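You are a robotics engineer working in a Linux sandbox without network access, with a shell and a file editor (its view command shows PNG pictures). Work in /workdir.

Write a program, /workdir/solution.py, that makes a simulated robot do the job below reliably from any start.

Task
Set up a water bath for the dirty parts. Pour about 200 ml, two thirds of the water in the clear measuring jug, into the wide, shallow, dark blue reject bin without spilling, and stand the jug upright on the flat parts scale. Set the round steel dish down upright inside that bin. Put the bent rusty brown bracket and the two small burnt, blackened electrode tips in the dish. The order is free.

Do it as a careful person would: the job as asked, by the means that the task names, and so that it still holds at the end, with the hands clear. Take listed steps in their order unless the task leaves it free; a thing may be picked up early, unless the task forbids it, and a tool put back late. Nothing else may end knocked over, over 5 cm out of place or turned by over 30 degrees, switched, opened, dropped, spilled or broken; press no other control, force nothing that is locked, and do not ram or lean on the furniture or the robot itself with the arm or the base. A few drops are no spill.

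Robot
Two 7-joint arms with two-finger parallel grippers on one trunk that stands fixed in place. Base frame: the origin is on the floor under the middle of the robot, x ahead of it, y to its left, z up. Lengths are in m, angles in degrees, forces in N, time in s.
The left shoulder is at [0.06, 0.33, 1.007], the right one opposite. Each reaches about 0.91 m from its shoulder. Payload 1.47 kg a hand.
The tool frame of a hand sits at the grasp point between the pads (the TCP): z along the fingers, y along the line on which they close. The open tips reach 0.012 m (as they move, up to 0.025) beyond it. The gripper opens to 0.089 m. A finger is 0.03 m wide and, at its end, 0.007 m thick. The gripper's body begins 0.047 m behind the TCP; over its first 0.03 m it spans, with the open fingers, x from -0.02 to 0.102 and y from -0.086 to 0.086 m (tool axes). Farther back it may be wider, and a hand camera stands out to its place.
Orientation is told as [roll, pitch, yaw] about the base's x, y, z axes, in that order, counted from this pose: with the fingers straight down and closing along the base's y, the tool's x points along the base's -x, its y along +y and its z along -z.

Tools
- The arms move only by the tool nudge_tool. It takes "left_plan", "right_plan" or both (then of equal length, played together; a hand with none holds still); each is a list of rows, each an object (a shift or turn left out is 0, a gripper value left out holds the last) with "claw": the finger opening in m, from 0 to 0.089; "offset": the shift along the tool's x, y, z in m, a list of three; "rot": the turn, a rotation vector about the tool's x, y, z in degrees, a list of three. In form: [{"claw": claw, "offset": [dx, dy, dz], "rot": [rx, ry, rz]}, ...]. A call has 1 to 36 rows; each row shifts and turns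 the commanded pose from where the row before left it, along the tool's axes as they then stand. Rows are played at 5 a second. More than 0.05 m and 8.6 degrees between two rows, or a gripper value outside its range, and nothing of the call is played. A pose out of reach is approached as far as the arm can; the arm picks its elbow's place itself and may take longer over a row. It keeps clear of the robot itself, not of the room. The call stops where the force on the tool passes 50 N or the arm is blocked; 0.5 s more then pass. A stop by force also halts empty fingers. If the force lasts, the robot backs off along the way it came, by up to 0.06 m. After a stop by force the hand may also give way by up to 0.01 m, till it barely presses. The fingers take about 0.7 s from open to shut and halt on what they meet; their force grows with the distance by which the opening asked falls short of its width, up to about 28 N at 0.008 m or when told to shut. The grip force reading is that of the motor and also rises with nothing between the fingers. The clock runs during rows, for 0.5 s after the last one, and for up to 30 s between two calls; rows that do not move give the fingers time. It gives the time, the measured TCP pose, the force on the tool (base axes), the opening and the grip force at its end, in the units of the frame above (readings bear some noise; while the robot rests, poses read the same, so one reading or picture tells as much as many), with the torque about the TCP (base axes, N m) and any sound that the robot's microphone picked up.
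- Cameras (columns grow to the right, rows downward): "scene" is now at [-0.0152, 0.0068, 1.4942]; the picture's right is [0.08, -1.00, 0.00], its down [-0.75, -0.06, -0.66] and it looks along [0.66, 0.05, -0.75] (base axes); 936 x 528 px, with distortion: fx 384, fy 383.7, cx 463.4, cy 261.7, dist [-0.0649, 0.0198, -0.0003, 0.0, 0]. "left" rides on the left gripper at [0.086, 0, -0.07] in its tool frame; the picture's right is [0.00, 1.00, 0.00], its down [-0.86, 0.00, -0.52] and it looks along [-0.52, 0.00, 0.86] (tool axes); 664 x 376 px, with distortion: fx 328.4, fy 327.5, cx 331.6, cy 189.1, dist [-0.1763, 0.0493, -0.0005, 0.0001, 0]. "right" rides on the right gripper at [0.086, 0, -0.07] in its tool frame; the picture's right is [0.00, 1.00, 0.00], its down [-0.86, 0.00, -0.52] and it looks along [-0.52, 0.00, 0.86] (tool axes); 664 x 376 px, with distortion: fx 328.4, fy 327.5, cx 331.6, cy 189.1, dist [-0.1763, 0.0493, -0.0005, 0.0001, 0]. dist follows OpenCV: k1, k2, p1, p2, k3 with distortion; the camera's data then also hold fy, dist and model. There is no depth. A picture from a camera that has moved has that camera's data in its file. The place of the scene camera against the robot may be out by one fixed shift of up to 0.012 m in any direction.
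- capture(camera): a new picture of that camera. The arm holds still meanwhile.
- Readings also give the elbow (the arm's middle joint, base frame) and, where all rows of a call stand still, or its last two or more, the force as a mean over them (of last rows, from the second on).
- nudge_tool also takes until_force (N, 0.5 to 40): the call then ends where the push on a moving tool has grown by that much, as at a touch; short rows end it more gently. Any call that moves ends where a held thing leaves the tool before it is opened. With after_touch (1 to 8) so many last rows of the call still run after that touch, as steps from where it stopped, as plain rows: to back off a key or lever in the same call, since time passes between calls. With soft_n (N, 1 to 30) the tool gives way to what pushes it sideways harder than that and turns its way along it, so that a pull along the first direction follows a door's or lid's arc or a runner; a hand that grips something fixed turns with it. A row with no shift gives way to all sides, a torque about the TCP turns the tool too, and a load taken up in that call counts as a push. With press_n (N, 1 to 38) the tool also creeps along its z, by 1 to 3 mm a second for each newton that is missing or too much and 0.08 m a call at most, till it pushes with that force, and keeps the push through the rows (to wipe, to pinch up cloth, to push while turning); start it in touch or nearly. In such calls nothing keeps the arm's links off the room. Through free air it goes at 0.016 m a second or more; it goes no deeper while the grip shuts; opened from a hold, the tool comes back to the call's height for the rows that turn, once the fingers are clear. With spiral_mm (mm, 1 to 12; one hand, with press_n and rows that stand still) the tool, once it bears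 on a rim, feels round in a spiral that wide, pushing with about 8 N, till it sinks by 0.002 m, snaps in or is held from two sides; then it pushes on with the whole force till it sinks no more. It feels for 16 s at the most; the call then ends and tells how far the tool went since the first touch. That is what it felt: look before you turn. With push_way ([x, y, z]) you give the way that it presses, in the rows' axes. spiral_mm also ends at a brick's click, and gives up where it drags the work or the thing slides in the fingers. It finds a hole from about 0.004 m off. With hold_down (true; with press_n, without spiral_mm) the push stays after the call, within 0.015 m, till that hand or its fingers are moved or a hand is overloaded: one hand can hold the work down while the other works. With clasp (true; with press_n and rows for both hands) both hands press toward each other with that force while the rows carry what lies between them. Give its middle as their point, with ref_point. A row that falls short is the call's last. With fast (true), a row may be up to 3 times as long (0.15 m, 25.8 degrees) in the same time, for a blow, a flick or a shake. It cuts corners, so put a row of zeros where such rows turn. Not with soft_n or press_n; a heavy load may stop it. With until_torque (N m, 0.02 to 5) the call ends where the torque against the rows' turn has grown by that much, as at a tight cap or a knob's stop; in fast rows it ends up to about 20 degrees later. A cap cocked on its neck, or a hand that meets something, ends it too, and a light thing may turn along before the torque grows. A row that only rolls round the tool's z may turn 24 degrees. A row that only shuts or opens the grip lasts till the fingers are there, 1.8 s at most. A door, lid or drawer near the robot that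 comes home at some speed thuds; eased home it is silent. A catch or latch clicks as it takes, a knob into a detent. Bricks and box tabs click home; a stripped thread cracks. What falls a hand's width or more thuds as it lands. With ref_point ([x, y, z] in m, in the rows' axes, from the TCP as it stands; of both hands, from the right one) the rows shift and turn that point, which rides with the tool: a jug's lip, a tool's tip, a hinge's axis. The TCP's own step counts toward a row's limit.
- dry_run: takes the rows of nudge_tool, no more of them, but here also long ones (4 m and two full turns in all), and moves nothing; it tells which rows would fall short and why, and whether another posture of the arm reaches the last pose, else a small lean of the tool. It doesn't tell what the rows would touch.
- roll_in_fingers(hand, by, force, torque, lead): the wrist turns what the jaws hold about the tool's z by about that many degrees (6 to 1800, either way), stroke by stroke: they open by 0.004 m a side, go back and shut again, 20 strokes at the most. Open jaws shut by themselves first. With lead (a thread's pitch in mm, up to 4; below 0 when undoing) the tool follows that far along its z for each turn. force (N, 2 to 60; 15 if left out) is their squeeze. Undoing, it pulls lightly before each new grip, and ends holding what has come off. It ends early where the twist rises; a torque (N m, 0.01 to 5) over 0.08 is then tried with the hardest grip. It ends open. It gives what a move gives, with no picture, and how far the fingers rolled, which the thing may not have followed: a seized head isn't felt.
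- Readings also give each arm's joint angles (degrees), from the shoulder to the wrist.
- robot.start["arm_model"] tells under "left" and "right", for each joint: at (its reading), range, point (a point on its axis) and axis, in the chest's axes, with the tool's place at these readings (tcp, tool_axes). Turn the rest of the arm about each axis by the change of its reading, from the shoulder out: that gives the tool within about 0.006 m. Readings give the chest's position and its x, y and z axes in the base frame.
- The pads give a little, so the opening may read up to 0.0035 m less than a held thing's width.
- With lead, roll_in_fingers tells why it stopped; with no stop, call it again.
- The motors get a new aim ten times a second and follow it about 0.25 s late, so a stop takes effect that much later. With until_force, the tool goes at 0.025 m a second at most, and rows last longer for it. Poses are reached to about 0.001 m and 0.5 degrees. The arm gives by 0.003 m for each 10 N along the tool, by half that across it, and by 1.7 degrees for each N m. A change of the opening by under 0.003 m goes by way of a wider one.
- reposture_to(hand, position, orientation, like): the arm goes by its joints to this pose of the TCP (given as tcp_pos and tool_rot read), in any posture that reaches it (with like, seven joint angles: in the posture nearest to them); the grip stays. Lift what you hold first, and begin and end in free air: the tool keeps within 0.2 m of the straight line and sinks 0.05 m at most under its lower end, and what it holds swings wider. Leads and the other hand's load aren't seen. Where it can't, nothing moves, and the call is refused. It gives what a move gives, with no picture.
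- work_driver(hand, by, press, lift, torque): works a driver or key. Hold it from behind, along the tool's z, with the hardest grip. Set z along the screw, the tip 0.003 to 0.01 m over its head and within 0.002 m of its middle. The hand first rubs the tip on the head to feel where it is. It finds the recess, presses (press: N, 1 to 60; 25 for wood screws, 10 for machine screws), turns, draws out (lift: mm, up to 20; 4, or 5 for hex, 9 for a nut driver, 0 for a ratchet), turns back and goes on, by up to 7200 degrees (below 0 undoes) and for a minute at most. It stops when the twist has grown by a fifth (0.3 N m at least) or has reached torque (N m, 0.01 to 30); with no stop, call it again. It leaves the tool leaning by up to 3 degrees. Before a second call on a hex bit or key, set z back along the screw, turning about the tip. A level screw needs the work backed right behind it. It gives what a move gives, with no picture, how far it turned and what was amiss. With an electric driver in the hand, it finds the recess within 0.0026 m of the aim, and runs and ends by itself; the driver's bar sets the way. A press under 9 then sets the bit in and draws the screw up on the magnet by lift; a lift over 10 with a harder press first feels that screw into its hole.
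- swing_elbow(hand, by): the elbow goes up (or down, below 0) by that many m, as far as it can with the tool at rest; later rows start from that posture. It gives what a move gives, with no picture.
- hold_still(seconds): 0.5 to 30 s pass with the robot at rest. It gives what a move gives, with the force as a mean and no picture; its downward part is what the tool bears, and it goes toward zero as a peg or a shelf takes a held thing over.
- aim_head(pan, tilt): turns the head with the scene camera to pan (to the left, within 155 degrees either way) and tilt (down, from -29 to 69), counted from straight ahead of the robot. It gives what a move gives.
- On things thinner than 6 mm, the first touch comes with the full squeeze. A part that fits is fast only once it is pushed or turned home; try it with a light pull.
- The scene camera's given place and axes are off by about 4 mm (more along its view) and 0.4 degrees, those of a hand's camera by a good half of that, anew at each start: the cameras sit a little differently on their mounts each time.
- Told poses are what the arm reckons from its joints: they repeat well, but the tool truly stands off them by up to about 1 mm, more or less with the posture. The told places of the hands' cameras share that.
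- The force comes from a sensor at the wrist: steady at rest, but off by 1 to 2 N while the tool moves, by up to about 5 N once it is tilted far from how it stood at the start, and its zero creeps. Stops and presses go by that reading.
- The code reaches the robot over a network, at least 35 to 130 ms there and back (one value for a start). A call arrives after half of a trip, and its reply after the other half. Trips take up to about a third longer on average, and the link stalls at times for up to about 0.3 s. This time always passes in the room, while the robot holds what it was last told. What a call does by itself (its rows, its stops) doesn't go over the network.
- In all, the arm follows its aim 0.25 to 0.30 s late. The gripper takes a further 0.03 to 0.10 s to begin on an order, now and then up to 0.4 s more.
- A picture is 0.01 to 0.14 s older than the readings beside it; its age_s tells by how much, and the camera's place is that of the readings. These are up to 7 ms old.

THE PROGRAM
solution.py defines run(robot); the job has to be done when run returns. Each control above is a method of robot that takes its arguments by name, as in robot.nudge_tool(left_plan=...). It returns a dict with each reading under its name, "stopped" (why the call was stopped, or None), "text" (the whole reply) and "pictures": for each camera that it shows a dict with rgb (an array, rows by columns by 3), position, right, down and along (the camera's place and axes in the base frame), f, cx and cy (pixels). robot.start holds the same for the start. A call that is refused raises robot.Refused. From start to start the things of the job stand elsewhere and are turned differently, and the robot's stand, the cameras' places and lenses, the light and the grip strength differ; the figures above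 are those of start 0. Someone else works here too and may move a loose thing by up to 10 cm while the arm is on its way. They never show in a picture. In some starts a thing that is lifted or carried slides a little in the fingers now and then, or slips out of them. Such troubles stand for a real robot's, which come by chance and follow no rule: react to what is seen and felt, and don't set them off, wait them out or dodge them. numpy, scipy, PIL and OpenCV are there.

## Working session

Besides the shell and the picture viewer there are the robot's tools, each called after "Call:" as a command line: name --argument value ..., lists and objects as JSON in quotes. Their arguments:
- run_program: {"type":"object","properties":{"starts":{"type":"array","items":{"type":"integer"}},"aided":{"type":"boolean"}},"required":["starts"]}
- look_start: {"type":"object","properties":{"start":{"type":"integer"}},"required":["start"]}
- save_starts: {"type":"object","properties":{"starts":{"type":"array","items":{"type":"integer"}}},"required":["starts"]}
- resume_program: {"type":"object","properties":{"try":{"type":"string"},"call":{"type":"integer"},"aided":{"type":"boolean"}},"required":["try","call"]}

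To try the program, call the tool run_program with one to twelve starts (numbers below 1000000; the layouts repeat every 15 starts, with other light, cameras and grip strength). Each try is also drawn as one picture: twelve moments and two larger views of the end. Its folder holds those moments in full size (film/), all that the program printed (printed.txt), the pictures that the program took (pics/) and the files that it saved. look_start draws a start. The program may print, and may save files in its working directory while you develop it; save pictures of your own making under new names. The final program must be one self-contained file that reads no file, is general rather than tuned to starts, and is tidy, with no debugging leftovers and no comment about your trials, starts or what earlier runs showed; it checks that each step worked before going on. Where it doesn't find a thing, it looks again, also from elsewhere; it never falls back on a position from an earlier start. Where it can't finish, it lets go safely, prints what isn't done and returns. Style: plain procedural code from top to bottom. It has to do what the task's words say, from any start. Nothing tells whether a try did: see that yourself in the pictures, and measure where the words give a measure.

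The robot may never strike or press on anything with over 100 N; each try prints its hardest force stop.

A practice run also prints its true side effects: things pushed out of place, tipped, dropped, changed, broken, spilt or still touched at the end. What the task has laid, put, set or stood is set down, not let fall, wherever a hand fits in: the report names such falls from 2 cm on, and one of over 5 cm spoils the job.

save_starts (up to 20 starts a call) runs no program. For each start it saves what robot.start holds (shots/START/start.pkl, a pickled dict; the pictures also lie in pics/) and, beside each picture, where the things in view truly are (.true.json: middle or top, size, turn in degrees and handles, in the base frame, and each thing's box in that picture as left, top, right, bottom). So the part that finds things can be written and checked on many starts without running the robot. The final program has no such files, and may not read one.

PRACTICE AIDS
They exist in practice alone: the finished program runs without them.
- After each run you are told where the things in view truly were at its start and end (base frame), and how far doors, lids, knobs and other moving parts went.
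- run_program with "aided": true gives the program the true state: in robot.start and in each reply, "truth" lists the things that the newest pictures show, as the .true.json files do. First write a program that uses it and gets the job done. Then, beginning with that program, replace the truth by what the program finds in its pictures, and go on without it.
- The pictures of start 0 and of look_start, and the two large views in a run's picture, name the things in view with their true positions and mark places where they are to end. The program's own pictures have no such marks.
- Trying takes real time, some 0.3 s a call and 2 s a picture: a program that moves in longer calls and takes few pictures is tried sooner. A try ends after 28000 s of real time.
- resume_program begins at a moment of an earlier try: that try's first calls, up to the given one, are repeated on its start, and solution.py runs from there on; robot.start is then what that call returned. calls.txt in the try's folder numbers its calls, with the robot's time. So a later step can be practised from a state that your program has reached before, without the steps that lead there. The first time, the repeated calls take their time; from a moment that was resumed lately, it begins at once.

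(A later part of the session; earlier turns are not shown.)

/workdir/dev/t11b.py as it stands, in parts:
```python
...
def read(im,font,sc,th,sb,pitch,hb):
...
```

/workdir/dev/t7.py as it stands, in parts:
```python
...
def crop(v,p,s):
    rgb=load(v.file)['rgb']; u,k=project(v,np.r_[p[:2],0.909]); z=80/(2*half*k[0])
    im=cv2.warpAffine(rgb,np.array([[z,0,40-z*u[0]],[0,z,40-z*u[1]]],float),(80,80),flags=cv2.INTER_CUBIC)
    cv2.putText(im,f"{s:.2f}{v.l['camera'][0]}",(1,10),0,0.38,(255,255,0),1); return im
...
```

View /workdir/m.png

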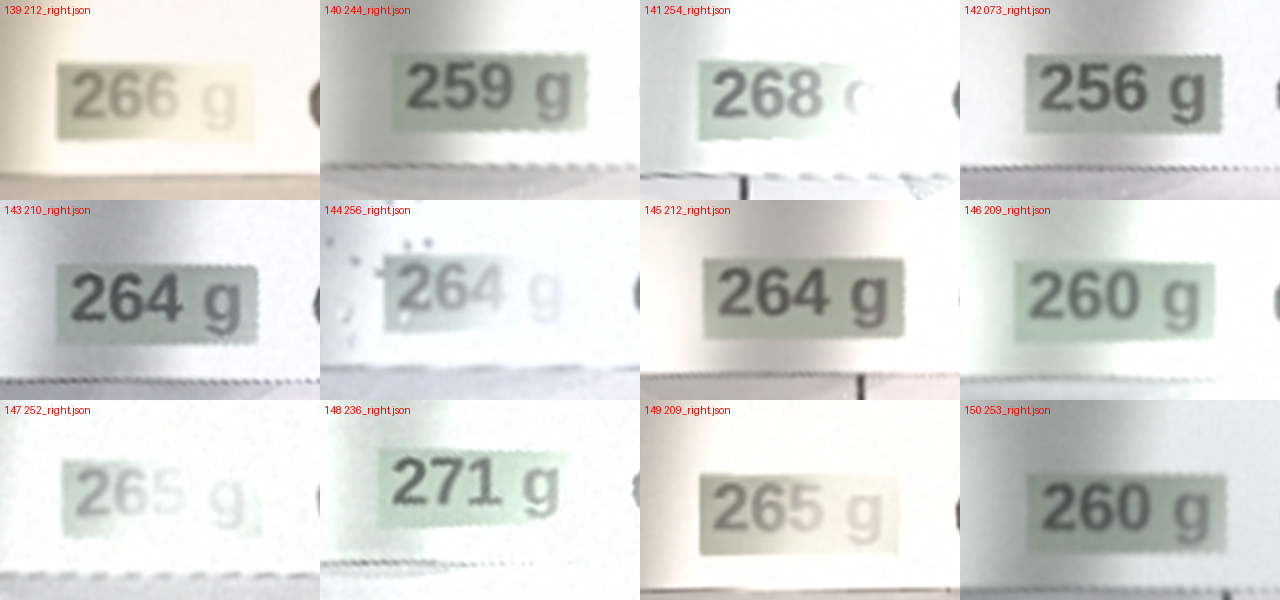

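Call:
run_program --starts '[151,152,153,154,155,156,157,158,159,160,161,162]' --aided false

```text
start 151: the program ran to its end; ended at 413 s after 249 calls; force stops 0; side effects: none; picture: runs/037_start151/film.png
truly, at the start (base frame, m): measuring jug middle [0.68, 0.274, 0.972], turned -122.0 degrees; blue reject bin middle [0.426, 0.493, 0.95], turned -24.0 degrees; parts scale pan top [0.783, 0.124, 0.918], turned 135.0 degrees; steel parts dish middle [0.223, 0.668, 0.921], turned 135.0 degrees; reject bin top [0.426, 0.493, 0.904], turned -24.0 degrees; bent rusty bracket middle [0.266, 0.967, 0.911], turned -10.0 degrees; burnt electrode tip middle [0.132, 0.814, 0.909], turned 32.0 degrees
truly, at the end (base frame, m): measuring jug middle [0.795, 0.103, 0.99], turned -64.0 degrees; blue reject bin middle [0.426, 0.493, 0.95], turned -24.0 degrees; parts scale pan top [0.783, 0.124, 0.918], turned 135.0 degrees; steel parts dish middle [0.423, 0.47, 0.925], turned 142.0 degrees; reject bin top [0.426, 0.493, 0.904], turned -24.0 degrees; bent rusty bracket middle [0.423, 0.486, 0.929], turned -4.0 degrees; burnt electrode tip middle [0.432, 0.432, 0.926], turned -102.0 degrees; burnt electrode tip middle [0.395, 0.44, 0.927], turned 20.0 degrees
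truly, parts that move: parts scale tare button slides from 0 (shut) to 2 (open) mm: -0 at the start, -0 to -0 on the way, -0 at the end
Trouble: the left hand was stopped in row 14 (left hand): the held thing left the tool; the commanded pose is now the measured one.
Trouble: the fingers got no hold of the second tip.
The water bath is set up.

start 152: the program ran to its end; ended at 449 s after 250 calls; force stops 0; side effects: none; picture: runs/037_start152/film.png
truly, at the start (base frame, m): measuring jug middle [0.58, -0.247, 0.972], turned 168.0 degrees; blue reject bin middle [0.671, 0.101, 0.95], turned 110.0 degrees; parts scale pan top [0.642, -0.43, 0.918], turned 90.0 degrees; steel parts dish middle [0.63, 0.35, 0.921], turned 90.0 degrees; reject bin top [0.671, 0.101, 0.904], turned 110.0 degrees; bent rusty bracket middle [0.817, 0.386, 0.911], turned 47.0 degrees; burnt electrode tip middle [0.702, 0.45, 0.909], turned 10.0 degrees; burnt electrode tip middle [0.641, 0.666, 0.909], turned 142.0 degrees
truly, at the end (base frame, m): measuring jug middle [0.651, -0.437, 0.99], turned -58.0 degrees; blue reject bin middle [0.671, 0.101, 0.95], turned 110.0 degrees; parts scale pan top [0.642, -0.43, 0.918], turned 90.0 degrees; steel parts dish middle [0.719, 0.119, 0.925], turned -147.0 degrees; reject bin top [0.671, 0.101, 0.904], turned 110.0 degrees; bent rusty bracket middle [0.731, 0.127, 0.929], turned 151.0 degrees; burnt electrode tip middle [0.698, 0.105, 0.927], turned -137.0 degrees; burnt electrode tip middle [0.723, 0.076, 0.927], turned -158.0 degrees
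truly, parts that move: parts scale tare button slides from 0 (shut) to 2 (open) mm: -0 at the start, -0 to -0 on the way, -0 at the end
Trouble: the fingers got no hold of the bracket.
The water bath is set up.

start 153: the program ran to its end; ended at 347 s after 201 calls; force stops 0; side effects: none; picture: runs/037_start153/film.png
truly, at the start (base frame, m): measuring jug middle [0.561, -0.34, 0.972], turned -1.0 degrees; blue reject bin middle [0.641, -0.109, 0.95], turned -108.0 degrees; parts scale pan top [0.642, -0.561, 0.918], turned 90.0 degrees; steel parts dish middle [0.609, 0.22, 0.921], turned -106.0 degrees; reject bin top [0.641, -0.109, 0.904], turned -108.0 degrees; bent rusty bracket middle [0.829, 0.16, 0.911], turned -174.0 degrees; burnt electrode tip middle [0.749, 0.42, 0.909], turned 81.0 degrees; burnt electrode tip middle [0.55, 0.581, 0.909], turned 43.0 degrees
truly, at the end (base frame, m): measuring jug middle [0.641, -0.577, 0.99], turned -90.0 degrees; blue reject bin middle [0.641, -0.109, 0.95], turned -108.0 degrees; parts scale pan top [0.642, -0.561, 0.918], turned 90.0 degrees; steel parts dish middle [0.666, -0.128, 0.925], turned 135.0 degrees; bent rusty bracket middle [0.677, -0.132, 0.929], turned 69.0 degrees; burnt electrode tip middle [0.633, -0.138, 0.927], turned -130.0 degrees; burnt electrode tip middle [0.641, -0.1, 0.927], turned -23.0 degrees
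truly, parts that move: parts scale tare button slides from 0 (shut) to 2 (open) mm: -0 at the start, -0 to -0 on the way, -0 at the end
The water bath is set up.

start 154: the program ran to its end; ended at 338 s after 203 calls; force stops 0; side effects: none; picture: runs/037_start154/film.png
truly, at the start (base frame, m): measuring jug middle [0.662, -0.104, 0.972], turned 15.0 degrees; blue reject bin middle [0.692, 0.218, 0.95], turned 89.0 degrees; parts scale pan top [0.692, -0.328, 0.918], turned 90.0 degrees; steel parts dish middle [0.613, 0.465, 0.921], turned 3.0 degrees; reject bin top [0.692, 0.218, 0.904], turned 89.0 degrees; bent rusty bracket middle [0.796, 0.459, 0.911], turned -153.0 degrees; burnt electrode tip middle [0.642, 0.581, 0.909], turned -107.0 degrees; burnt electrode tip middle [0.611, 0.762, 0.909], turned 160.0 degrees
truly, at the end (base frame, m): measuring jug middle [0.703, -0.346, 0.99], turned -70.0 degrees; blue reject bin middle [0.692, 0.218, 0.95], turned 89.0 degrees; parts scale pan top [0.692, -0.328, 0.918], turned 90.0 degrees; steel parts dish middle [0.721, 0.222, 0.925], turned 117.0 degrees; reject bin top [0.692, 0.218, 0.904], turned 89.0 degrees; bent rusty bracket middle [0.731, 0.23, 0.929], turned -42.0 degrees; burnt electrode tip middle [0.697, 0.204, 0.927], turned 51.0 degrees; burnt electrode tip middle [0.72, 0.176, 0.927], turned -174.0 degrees
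truly, parts that move: parts scale tare button slides from 0 (shut) to 2 (open) mm: -0 at the start, -0 to -0 on the way, -0 at the end
The water bath is set up.

start 155: the program ran to its end; ended at 369 s after 212 calls; force stops 0; side effects: none; picture: runs/037_start155/film.png
truly, at the start (base frame, m): measuring jug middle [0.503, -0.261, 0.972], turned -179.0 degrees; blue reject bin middle [0.59, 0.012, 0.95], turned -96.0 degrees; parts scale pan top [0.554, -0.43, 0.918], turned 90.0 degrees; steel parts dish middle [0.614, 0.355, 0.921], turned -76.0 degrees; reject bin top [0.59, 0.012, 0.904], turned -96.0 degrees; bent rusty bracket middle [0.818, 0.421, 0.911], turned 64.0 degrees; burnt electrode tip middle [0.444, 0.364, 0.909], turned 70.0 degrees; burnt electrode tip middle [0.462, 0.671, 0.909], turned -9.0 degrees
truly, at the end (base frame, m): measuring jug middle [0.548, -0.447, 0.99], turned -103.0 degrees; blue reject bin middle [0.59, 0.012, 0.95], turned -96.0 degrees; parts scale pan top [0.554, -0.43, 0.918], turned 90.0 degrees; steel parts dish middle [0.621, 0.008, 0.925], turned -180.0 degrees; reject bin top [0.59, 0.012, 0.904], turned -96.0 degrees; bent rusty bracket middle [0.631, 0.016, 0.929], turned -42.0 degrees; burnt electrode tip middle [0.594, -0.01, 0.927], turned -64.0 degrees; burnt electrode tip middle [0.626, -0.028, 0.927], turned -174.0 degrees
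truly, parts that move: parts scale tare button slides from 0 (shut) to 2 (open) mm: -0 at the start, -0 to -0 on the way, -0 at the end
The water bath is set up.

start 156: the program ran to its end; ended at 368 s after 208 calls; force stops 0; side effects: none; picture: runs/037_start156/film.png
truly, at the start (base frame, m): measuring jug middle [0.652, -0.186, 0.972], turned 39.0 degrees; blue reject bin middle [0.671, 0.101, 0.95], turned -4.0 degrees; parts scale pan top [0.692, -0.402, 0.918], turned 90.0 degrees; steel parts dish middle [0.673, 0.409, 0.921], turned -22.0 degrees; reject bin top [0.671, 0.101, 0.904], turned -4.0 degrees; bent rusty bracket middle [0.875, 0.327, 0.911], turned -176.0 degrees; burnt electrode tip middle [0.563, 0.717, 0.909], turned -161.0 degrees; burnt electrode tip middle [0.691, 0.579, 0.909], turned 6.0 degrees
truly, at the end (base frame, m): measuring jug middle [0.696, -0.417, 0.99], turned -66.0 degrees; blue reject bin middle [0.671, 0.101, 0.95], turned -4.0 degrees; parts scale pan top [0.692, -0.402, 0.918], turned 90.0 degrees; steel parts dish middle [0.672, 0.078, 0.925], turned -20.0 degrees; reject bin top [0.671, 0.101, 0.904], turned -4.0 degrees; bent rusty bracket middle [0.672, 0.093, 0.929], turned -174.0 degrees; burnt electrode tip middle [0.693, 0.031, 0.927], turned -28.0 degrees; burnt electrode tip middle [0.656, 0.044, 0.927], turned 68.0 degrees
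truly, parts that move: parts scale tare button slides from 0 (shut) to 2 (open) mm: -0 at the start, -0 to -0 on the way, -0 at the end
Trouble: the second tip has slipped out of the fingers.
The water bath is set up.

start 157: the program ran to its end; ended at 416 s after 238 calls; force stops 0; side effects: none; picture: runs/037_start157/film.png
truly, at the start (base frame, m): measuring jug middle [0.517, -0.33, 0.972], turned -164.0 degrees; blue reject bin middle [0.512, 0.05, 0.95], turned 180.0 degrees; parts scale pan top [0.592, -0.544, 0.918], turned 90.0 degrees; steel parts dish middle [0.739, 0.242, 0.921], turned -123.0 degrees; reject bin top [0.512, 0.05, 0.904], turned 180.0 degrees; bent rusty bracket middle [0.819, 0.434, 0.911], turned 68.0 degrees; burnt electrode tip middle [0.462, 0.566, 0.909], turned 140.0 degrees; burnt electrode tip middle [0.689, 0.56, 0.909], turned 55.0 degrees
truly, at the end (base frame, m): measuring jug middle [0.592, -0.561, 0.99], turned -87.0 degrees; blue reject bin middle [0.512, 0.05, 0.95], turned 180.0 degrees; parts scale pan top [0.592, -0.544, 0.918], turned 90.0 degrees; steel parts dish middle [0.524, 0.078, 0.925], turned -119.0 degrees; reject bin top [0.512, 0.05, 0.904], turned 180.0 degrees; bent rusty bracket middle [0.512, 0.082, 0.929], turned 69.0 degrees; burnt electrode tip middle [0.559, 0.091, 0.927], turned 97.0 degrees; burnt electrode tip middle [0.547, 0.053, 0.927], turned 42.0 degrees
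truly, parts that move: parts scale tare button slides from 0 (shut) to 2 (open) mm: -0 at the start, -0 to -0 on the way, -0 at the end
Trouble: the fingers got no hold of the bracket.
The water bath is set up.

start 158: the program ran to its end; ended at 346 s after 197 calls; force stops 0; side effects: none; picture: runs/037_start158/film.png
truly, at the start (base frame, m): measuring jug middle [0.597, -0.309, 0.972], turned 31.0 degrees; blue reject bin middle [0.539, -0.022, 0.95], turned 180.0 degrees; parts scale pan top [0.556, -0.53, 0.918], turned 90.0 degrees; steel parts dish middle [0.414, 0.253, 0.921], turned -109.0 degrees; reject bin top [0.539, -0.022, 0.904], turned 180.0 degrees; bent rusty bracket middle [0.685, 0.325, 0.911], turned 10.0 degrees; burnt electrode tip middle [0.495, 0.455, 0.909], turned 146.0 degrees; burnt electrode tip middle [0.73, 0.498, 0.909], turned 95.0 degrees
truly, at the end (base frame, m): measuring jug middle [0.558, -0.544, 0.99], turned -76.0 degrees; blue reject bin middle [0.539, -0.022, 0.95], turned 180.0 degrees; parts scale pan top [0.556, -0.53, 0.918], turned 90.0 degrees; steel parts dish middle [0.54, -0.073, 0.925], turned -76.0 degrees; reject bin top [0.539, -0.022, 0.904], turned 180.0 degrees; bent rusty bracket middle [0.551, -0.086, 0.929], turned 46.0 degrees; burnt electrode tip middle [0.532, -0.042, 0.927], turned -106.0 degrees; burnt electrode tip middle [0.505, -0.071, 0.927], turned -156.0 degrees
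truly, parts that move: parts scale tare button slides from 0 (shut) to 2 (open) mm: -0 at the start, -0 to -0 on the way, -0 at the end
The water bath is set up.

start 159: the program ran to its end; ended at 691 s after 342 calls; force stops 0; side effects: none; picture: runs/037_start159/film.png
truly, at the start (base frame, m): measuring jug middle [0.534, -0.11, 0.972], turned 152.0 degrees; blue reject bin middle [0.616, 0.174, 0.95], turned -110.0 degrees; parts scale pan top [0.592, -0.304, 0.918], turned 90.0 degrees; steel parts dish middle [0.588, 0.489, 0.921], turned 8.0 degrees; reject bin top [0.616, 0.174, 0.904], turned -110.0 degrees; bent rusty bracket middle [0.9, 0.336, 0.911], turned -32.0 degrees; burnt electrode tip middle [0.464, 0.527, 0.909], turned -145.0 degrees; burnt electrode tip middle [0.485, 0.731, 0.909], turned 93.0 degrees
truly, at the end (base frame, m): measuring jug middle [0.557, -0.292, 0.99], turned 166.0 degrees; blue reject bin middle [0.616, 0.174, 0.95], turned -110.0 degrees; parts scale pan top [0.592, -0.304, 0.918], turned 90.0 degrees; steel parts dish middle [0.668, 0.157, 0.925], turned 34.0 degrees; reject bin top [0.616, 0.174, 0.904], turned -110.0 degrees; bent rusty bracket middle [0.67, 0.146, 0.929], turned -1.0 degrees; burnt electrode tip middle [0.694, 0.184, 0.927], turned -84.0 degrees; burnt electrode tip middle [0.66, 0.19, 0.927], turned 160.0 degrees
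truly, parts that move: parts scale tare button slides from 0 (shut) to 2 (open) mm: -0 at the start, -0 to -0 on the way, -0 at the end
Trouble: the bin seems to have been moved.
The water bath is set up.

start 160: the program ran to its end; ended at 406 s after 222 calls; force stops 0; side effects: none; picture: runs/037_start160/film.png
truly, at the start (base frame, m): measuring jug middle [0.591, -0.395, 0.972], turned 151.0 degrees; blue reject bin middle [0.513, -0.141, 0.95], turned 105.0 degrees; parts scale pan top [0.542, -0.635, 0.918], turned 90.0 degrees; steel parts dish middle [0.526, 0.12, 0.921], turned -90.0 degrees; reject bin top [0.513, -0.141, 0.904], turned 105.0 degrees; bent rusty bracket middle [0.783, 0.158, 0.911], turned -27.0 degrees; burnt electrode tip middle [0.532, 0.457, 0.909], turned -69.0 degrees; burnt electrode tip middle [0.61, 0.322, 0.909], turned 44.0 degrees
truly, at the end (base frame, m): measuring jug middle [0.555, -0.643, 0.99], turned -40.0 degrees; blue reject bin middle [0.513, -0.141, 0.95], turned 105.0 degrees; parts scale pan top [0.542, -0.635, 0.918], turned 90.0 degrees; steel parts dish middle [0.542, -0.137, 0.925], turned -110.0 degrees; reject bin top [0.513, -0.141, 0.904], turned 105.0 degrees; bent rusty bracket middle [0.549, -0.126, 0.929], turned -44.0 degrees; burnt electrode tip middle [0.545, -0.186, 0.926], turned -61.0 degrees; burnt electrode tip middle [0.542, -0.165, 0.927], turned 58.0 degrees
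truly, parts that move: parts scale tare button slides from 0 (shut) to 2 (open) mm: -0 at the start, -0 to -0 on the way, -0 at the end
Trouble: the right hand was stopped in row 8 (right hand): the held thing left the tool; the commanded pose is now the measured one.
The water bath is set up.

start 161: the program ran to its end; ended at 427 s after 251 calls; force stops 0; side effects: none; picture: runs/037_start161/film.png
truly, at the start (base frame, m): measuring jug middle [0.694, -0.334, 0.972], turned -79.0 degrees; blue reject bin middle [0.708, 0.007, 0.95], turned -91.0 degrees; parts scale pan top [0.624, -0.53, 0.918], turned 90.0 degrees; steel parts dish middle [0.641, 0.207, 0.921], turned -89.0 degrees; reject bin top [0.708, 0.007, 0.904], turned -91.0 degrees; bent rusty bracket middle [0.757, 0.326, 0.911], turned 91.0 degrees; burnt electrode tip middle [0.579, 0.564, 0.909], turned -159.0 degrees; burnt electrode tip middle [0.812, 0.322, 0.909], turned -169.0 degrees
truly, at the end (base frame, m): measuring jug middle [0.628, -0.543, 0.99], turned -79.0 degrees; blue reject bin middle [0.708, 0.007, 0.95], turned -91.0 degrees; parts scale pan top [0.624, -0.53, 0.918], turned 90.0 degrees; steel parts dish middle [0.759, 0.003, 0.925], turned -63.0 degrees; reject bin top [0.708, 0.007, 0.904], turned -91.0 degrees; bent rusty bracket middle [0.776, 0.012, 0.929], turned 117.0 degrees; burnt electrode tip middle [0.728, 0.011, 0.927], turned -166.0 degrees; burnt electrode tip middle [0.739, -0.025, 0.927], turned -144.0 degrees
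truly, parts that move: parts scale tare button slides from 0 (shut) to 2 (open) mm: -0 at the start, -0 to -0 on the way, -0 at the end
The water bath is set up.

start 162: the program ran to its end; ended at 441 s after 255 calls; force stops 0; side effects: none; picture: runs/037_start162/film.png
truly, at the start (base frame, m): measuring jug middle [0.565, -0.055, 0.972], turned 2.0 degrees; blue reject bin middle [0.579, 0.231, 0.95], turned -176.0 degrees; parts scale pan top [0.642, -0.259, 0.918], turned 90.0 degrees; steel parts dish middle [0.63, 0.521, 0.921], turned 90.0 degrees; reject bin top [0.579, 0.231, 0.904], turned -176.0 degrees; bent rusty bracket middle [0.835, 0.328, 0.911], turned -95.0 degrees; burnt electrode tip middle [0.57, 0.697, 0.909], turned 150.0 degrees; burnt electrode tip middle [0.513, 0.542, 0.909], turned -65.0 degrees
truly, at the end (base frame, m): measuring jug middle [0.652, -0.276, 0.99], turned -58.0 degrees; blue reject bin middle [0.579, 0.231, 0.95], turned -176.0 degrees; parts scale pan top [0.642, -0.259, 0.918], turned 90.0 degrees; steel parts dish middle [0.584, 0.204, 0.925], turned 13.0 degrees; reject bin top [0.579, 0.231, 0.904], turned -176.0 degrees; bent rusty bracket middle [0.602, 0.208, 0.929], turned -81.0 degrees; burnt electrode tip middle [0.553, 0.183, 0.927], turned 135.0 degrees; burnt electrode tip middle [0.55, 0.22, 0.927], turned -95.0 degrees
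truly, parts that move: parts scale tare button slides from 0 (shut) to 2 (open) mm: -0 at the start, -0 to -0 on the way, -0 at the end
The water bath is set up.
```

View /workdir/runs/037_start160/film.png

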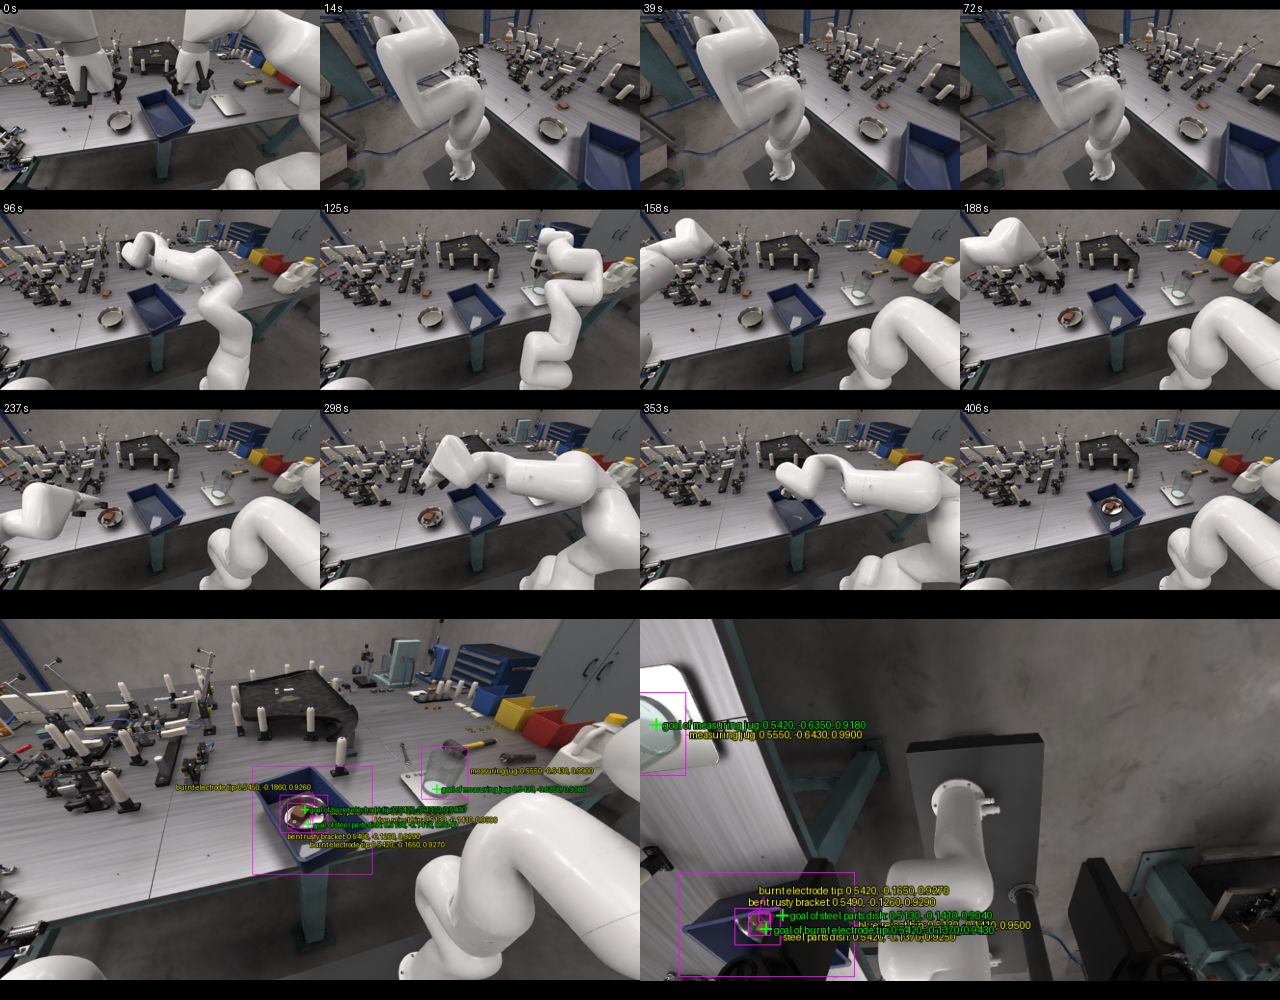

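View /workdir/m.png

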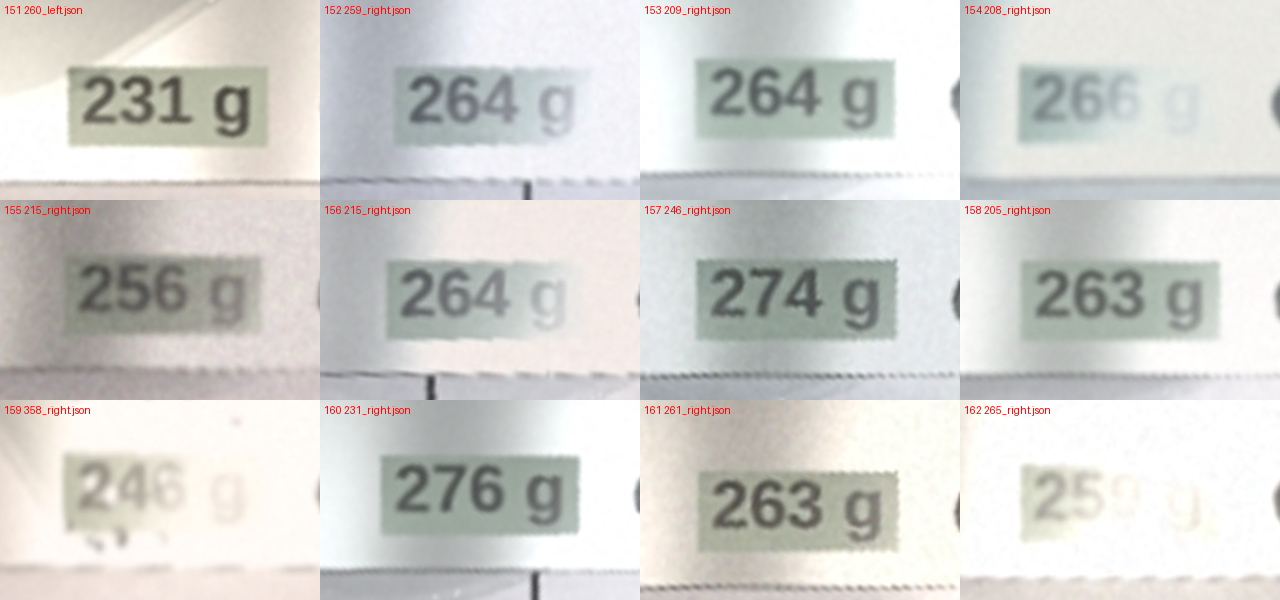

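```bash
cd /workdir && python - <<'E'
from PIL import Image, ImageDraw
import glob
fs=["runs/037_start160/pics/189_right.png","runs/037_start160/pics/204_right.png","runs/037_start160/pics/247_right.png"]
for s in (151,156,159):
    fs.append(sorted(f for f in glob.glob(f'runs/037_start{s}/pics/*.png') if 'scene' not in f)[-1])
W=Image.new('RGB',(664*2,376*3))
for k,f in enumerate(fs):
    im=Image.open(f).convert('RGB'); ImageDraw.Draw(im).text((4,4),f,fill=(255,0,0)); W.paste(im,(k%2*664,k//2*376))
W.save('m2.png')
W=Image.new('RGB',(468*3,264*4))
for k,s in enumerate(range(151,163)):
    f=sorted(glob.glob(f'runs/037_start{s}/film/*.png'))[-1]
    im=Image.open(f).convert('RGB'); w,h=im.size
    im=im.crop((int(w*.2),int(h*.2),int(w*.9),int(h*.9))).resize((468,264),Image.LANCZOS); ImageDraw.Draw(im).text((4,4),str(s),fill=(255,255,0)); W.paste(im,(k%3*468,k//3*264))
W.save('m3.png')
E
```

```text
(no output)
```

View /workdir/m2.png

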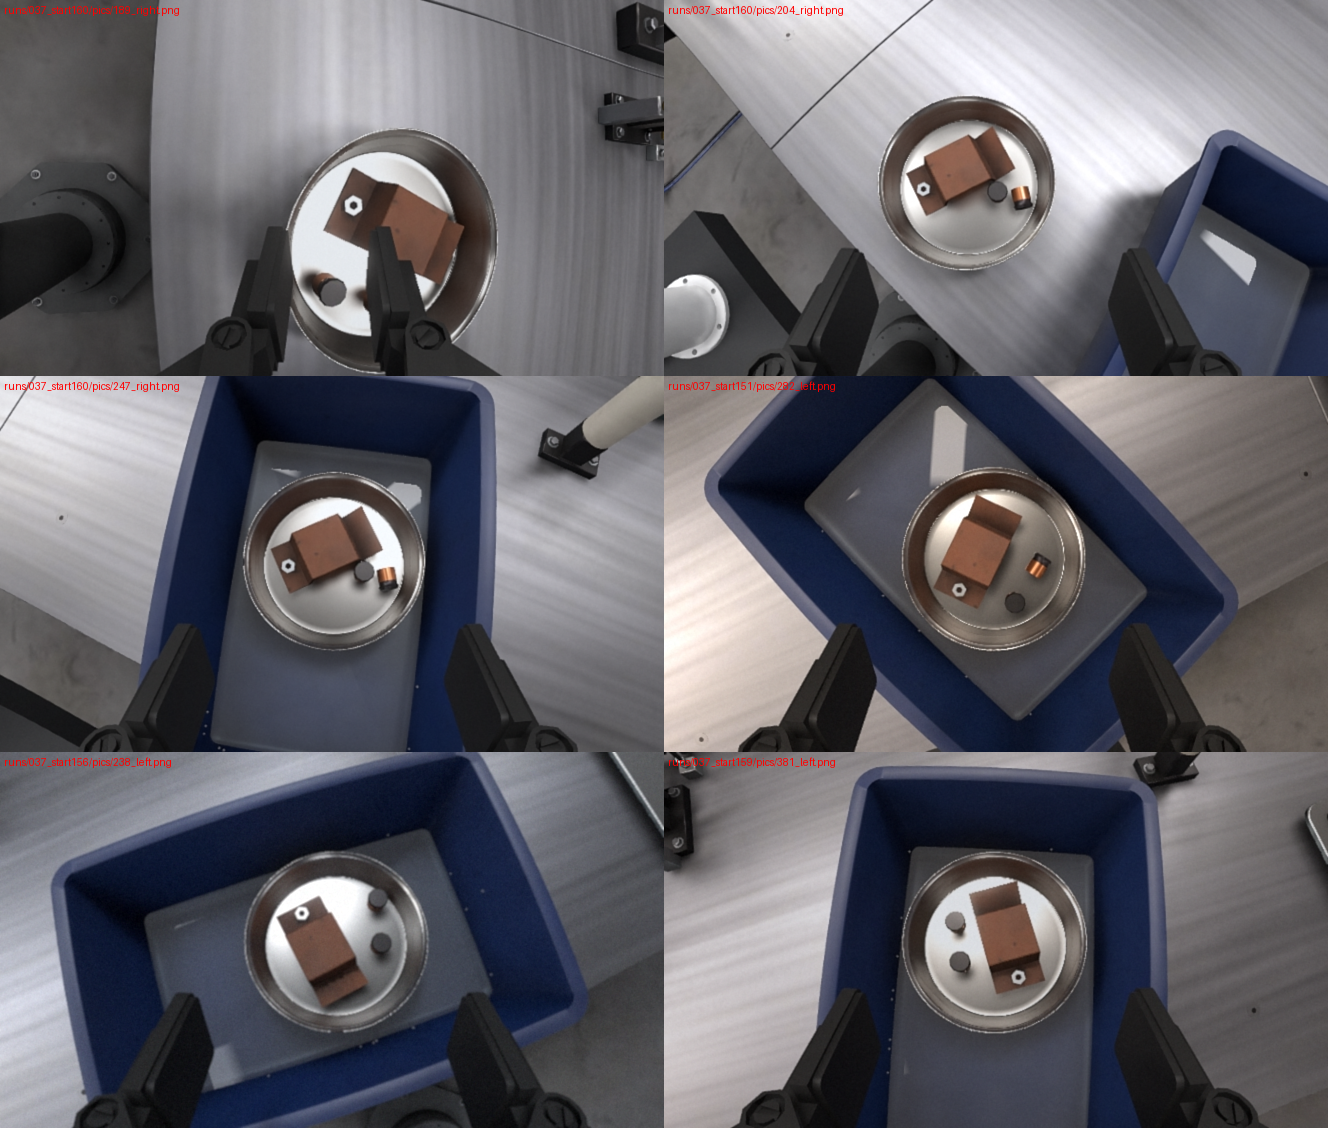

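View /workdir/m3.png

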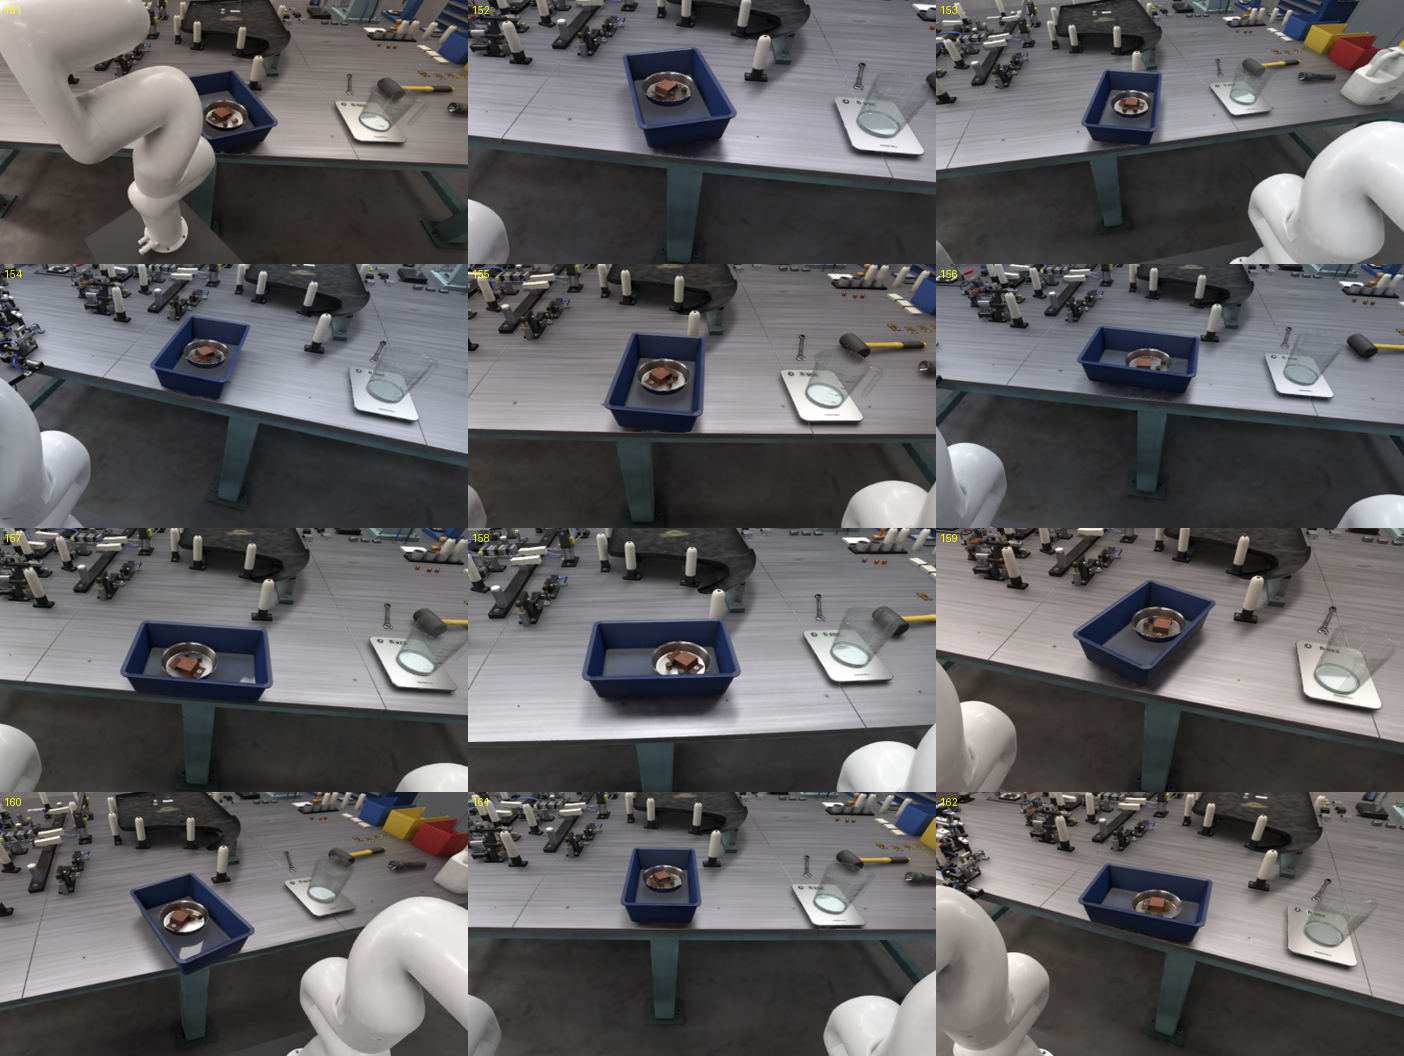

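```bash
cd /workdir; md5sum solution.py; ls runs/037_start151/pics | grep png | tr '\n' ' '; echo; awk '{printf "%s:%s:%s ", $1,$2,substr($4,1,4)} END{print ""}' runs/037_start151/calls.txt | fold -w 200
```

```text
178be6a571ba9ac435e97078a2142473  solution.py
000_left.png 000_right.png 000_scene.png 007_scene.png 009_scene.png 011_scene.png 015_left.png 020_left.png 023_left.png 029_left.png 036_left.png 042_left.png 047_scene.png 051_left.png 053_scene.png 063_left.png 072_left.png 077_left.png 083_left.png 091_left.png 093_left.png 098_left.png 107_left.png 111_left.png 117_left.png 123_left.png 125_left.png 130_left.png 139_left.png 143_left.png 148_left.png 154_left.png 165_left.png 170_left.png 177_left.png 182_left.png 187_left.png 189_left.png 198_left.png 202_left.png 207_left.png 212_left.png 214_left.png 219_left.png 227_left.png 232_left.png 235_left.png 240_left.png 247_scene.png 255_left.png 260_left.png 264_left.png 268_left.png 273_left.png 278_left.png 282_left.png 
1:3.7:repo 2:4.5:nudg 3:8.8:repo 4:9.6:nudg 5:11.5:aim_ 6:11.6:capt 7:13.2:aim_ 8:13.3:capt 9:14.8:aim_ 10:14.9:capt 11:29.6:repo 12:31.3:nudg 13:31.4:capt 14:32.9:nudg 15:35.2:repo 16:36.0:nudg 17:36
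.0:capt 18:37.9:repo 19:38.9:nudg 20:39.0:capt 21:40.5:nudg 22:42.1:repo 23:43.8:repo 24:45.0:nudg 25:45.1:capt 26:46.7:nudg 27:49.3:repo 28:51.9:repo 29:53.1:nudg 30:53.2:capt 31:58.4:nudg 32:60.0:re
po 33:61.4:nudg 34:62.5:nudg 35:62.6:capt 36:66.1:nudg 37:67.3:nudg 38:68.4:aim_ 39:68.4:capt 40:69.8:nudg 41:74.0:nudg 42:74.1:capt 43:75.2:aim_ 44:75.3:capt 45:80.5:nudg 46:87.1:nudg 47:91.6:hold 48
:98.4:nudg 49:104.4:nudg 50:104.5:capt 51:105.4:nudg 52:107.4:nudg 53:108.5:nudg 54:110.5:nudg 55:111.9:nudg 56:114.0:repo 57:115.1:nudg 58:115.2:capt 59:118.2:nudg 60:120.4:repo 61:121.6:nudg 62:121.
7:capt 63:124.9:nudg 64:126.5:repo 65:127.7:nudg 66:129.7:nudg 67:129.7:capt 68:131.5:nudg 69:133.2:repo 70:134.9:repo 71:136.5:nudg 72:141.5:nudg 73:141.5:capt 74:143.2:hold 75:143.2:capt 76:146.8:nu
dg 77:148.5:nudg 78:153.2:nudg 79:153.3:capt 80:154.2:nudg 81:157.2:nudg 82:158.1:nudg 83:160.1:nudg 84:161.9:nudg 85:164.7:repo 86:166.0:nudg 87:166.0:capt 88:167.6:nudg 89:168.4:repo 90:169.6:nudg 9
1:169.6:capt 92:171.4:nudg 93:172.7:repo 94:173.8:nudg 95:176.0:nudg 96:176.0:capt 97:178.0:nudg 98:180.1:repo 99:181.2:nudg 100:186.1:nudg 101:186.2:capt 102:187.8:hold 103:187.9:capt 104:191.4:nudg 
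105:192.6:nudg 106:196.2:nudg 107:196.2:capt 108:197.1:nudg 109:200.0:nudg 110:201.0:nudg 111:202.9:nudg 112:205.0:nudg 113:206.6:repo 114:208.3:nudg 115:208.4:capt 116:209.9:nudg 117:210.6:repo 118:2
11.8:nudg 119:211.9:capt 120:213.7:nudg 121:215.1:repo 122:215.9:nudg 123:216.0:capt 124:217.6:nudg 125:219.5:repo 126:220.6:nudg 127:225.5:nudg 128:225.5:capt 129:229.0:nudg 130:230.2:nudg 131:233.9:
nudg 132:235.5:hold 133:236.5:nudg 134:238.4:nudg 135:240.2:nudg 136:241.9:repo 137:243.1:nudg 138:243.1:capt 139:244.6:nudg 140:247.3:repo 141:248.5:nudg 142:250.8:nudg 143:250.8:capt 144:252.5:nudg 
145:255.1:repo 146:257.6:repo 147:258.8:nudg 148:261.3:nudg 149:261.3:capt 150:263.7:nudg 151:266.3:repo 152:267.0:nudg 153:267.1:capt 154:268.7:nudg 155:270.6:repo 156:271.8:nudg 157:276.6:nudg 158:2
76.6:capt 159:278.3:hold 160:278.3:capt 161:281.9:nudg 162:283.1:nudg 163:284.3:nudg 164:285.9:nudg 165:287.9:nudg 166:289.4:repo 167:290.6:nudg 168:290.7:capt 169:292.3:nudg 170:293.6:repo 171:294.4:
nudg 172:294.4:capt 173:295.8:nudg 174:296.7:repo 175:297.6:nudg 176:297.7:capt 177:299.3:nudg 178:301.2:repo 179:302.4:nudg 180:307.3:nudg 181:307.3:capt 182:309.0:hold 183:309.0:capt 184:312.6:nudg 
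185:313.8:nudg 186:317.7:nudg 187:317.7:capt 188:318.6:nudg 189:321.4:nudg 190:322.4:nudg 191:324.3:nudg 192:326.3:nudg 193:327.8:repo 194:329.0:nudg 195:329.0:capt 196:330.7:nudg 197:332.2:repo 198:3
33.0:nudg 199:333.0:capt 200:334.8:repo 201:336.0:nudg 202:336.1:capt 203:339.6:nudg 204:342.0:repo 205:343.2:nudg 206:347.7:nudg 207:347.8:capt 208:351.5:nudg 209:352.7:nudg 210:353.9:nudg 211:359.8:
nudg 212:360.8:aim_ 213:360.9:capt 214:361.9:nudg 215:368.2:nudg 216:369.2:nudg 217:371.8:nudg 218:373.6:nudg 219:375.4:repo 220:376.6:nudg 221:376.7:capt 222:378.2:nudg 223:380.9:repo 224:382.9:nudg 
225:382.9:capt 226:384.5:nudg 227:386.5:repo 228:387.7:nudg 229:387.8:capt 230:389.3:nudg 231:390.1:repo 232:391.3:nudg 233:391.3:capt 234:392.9:nudg 235:395.5:repo 236:396.6:nudg 237:399.1:nudg 238:3
99.2:capt 239:401.1:nudg 240:403.7:repo 241:404.8:nudg 242:404.9:capt 243:406.5:nudg 244:407.3:repo 245:408.4:nudg 246:408.5:capt 247:410.0:nudg 248:412.1:repo 249:412.9:nudg 
```

```bash
cd /workdir && ls runs/033_start136/pics | grep png | sed -n 12,18p | tr '\n' ' '; python - <<'E'
from PIL import Image, ImageDraw
import glob
def pair(run):
    fs=[f for f in sorted(glob.glob(f'runs/{run}/pics/*.png')) if '/000_' not in f]
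    k=[i for i,f in enumerate(fs) if 'scene' in f][4]
    return [fs[k-1],fs[k+1]]
fs=pair('037_start151')+pair('033_start136')
W=Image.new('RGB',(664*2,376*2))
for k,f in enumerate(fs):
    im=Image.open(f).convert('RGB'); d=ImageDraw.Draw(im); d.text((4,4),f,fill=(255,0,0))
    for y in range(50,376,50): d.line([(0,y),(664,y)],fill=(255,255,0))
    W.paste(im,(k%2*664,k//2*376))
W.save('m.png')
E
python -m pyflakes solution.py; grep -n -i "debug\|truth\|open(\|TEST\|trace" solution.py; md5sum solution.py runs/037_start162/solution.py
```

```text
042_left.png 047_scene.png 051_left.png 053_scene.png 063_left.png 072_left.png 077_left.png 538:    """Takes a picture. The first ones, which show the whole bench, and the latest ones are kept."""
178be6a571ba9ac435e97078a2142473  solution.py
178be6a571ba9ac435e97078a2142473  runs/037_start162/solution.py
python3.13: No module named pyflakes
```

View /workdir/m.png

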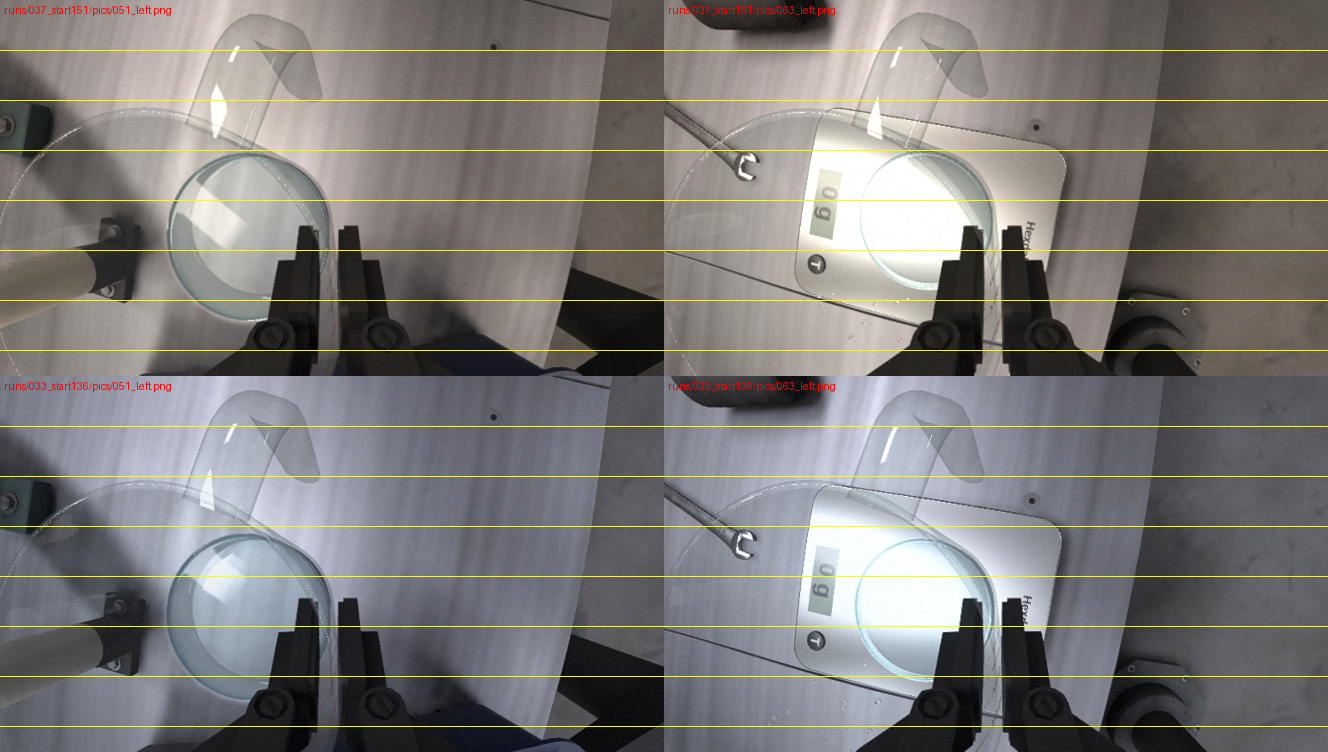

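```bash
cd /workdir && md5sum solution.py && wc -l solution.py && python3 -c "import ast;ast.parse(open('solution.py').read());print('parses')" && grep -nE "open\(|truth|pickle|imwrite|\.save\(" solution.py | head
```

```text
178be6a571ba9ac435e97078a2142473  solution.py
1535 solution.py
parses
```

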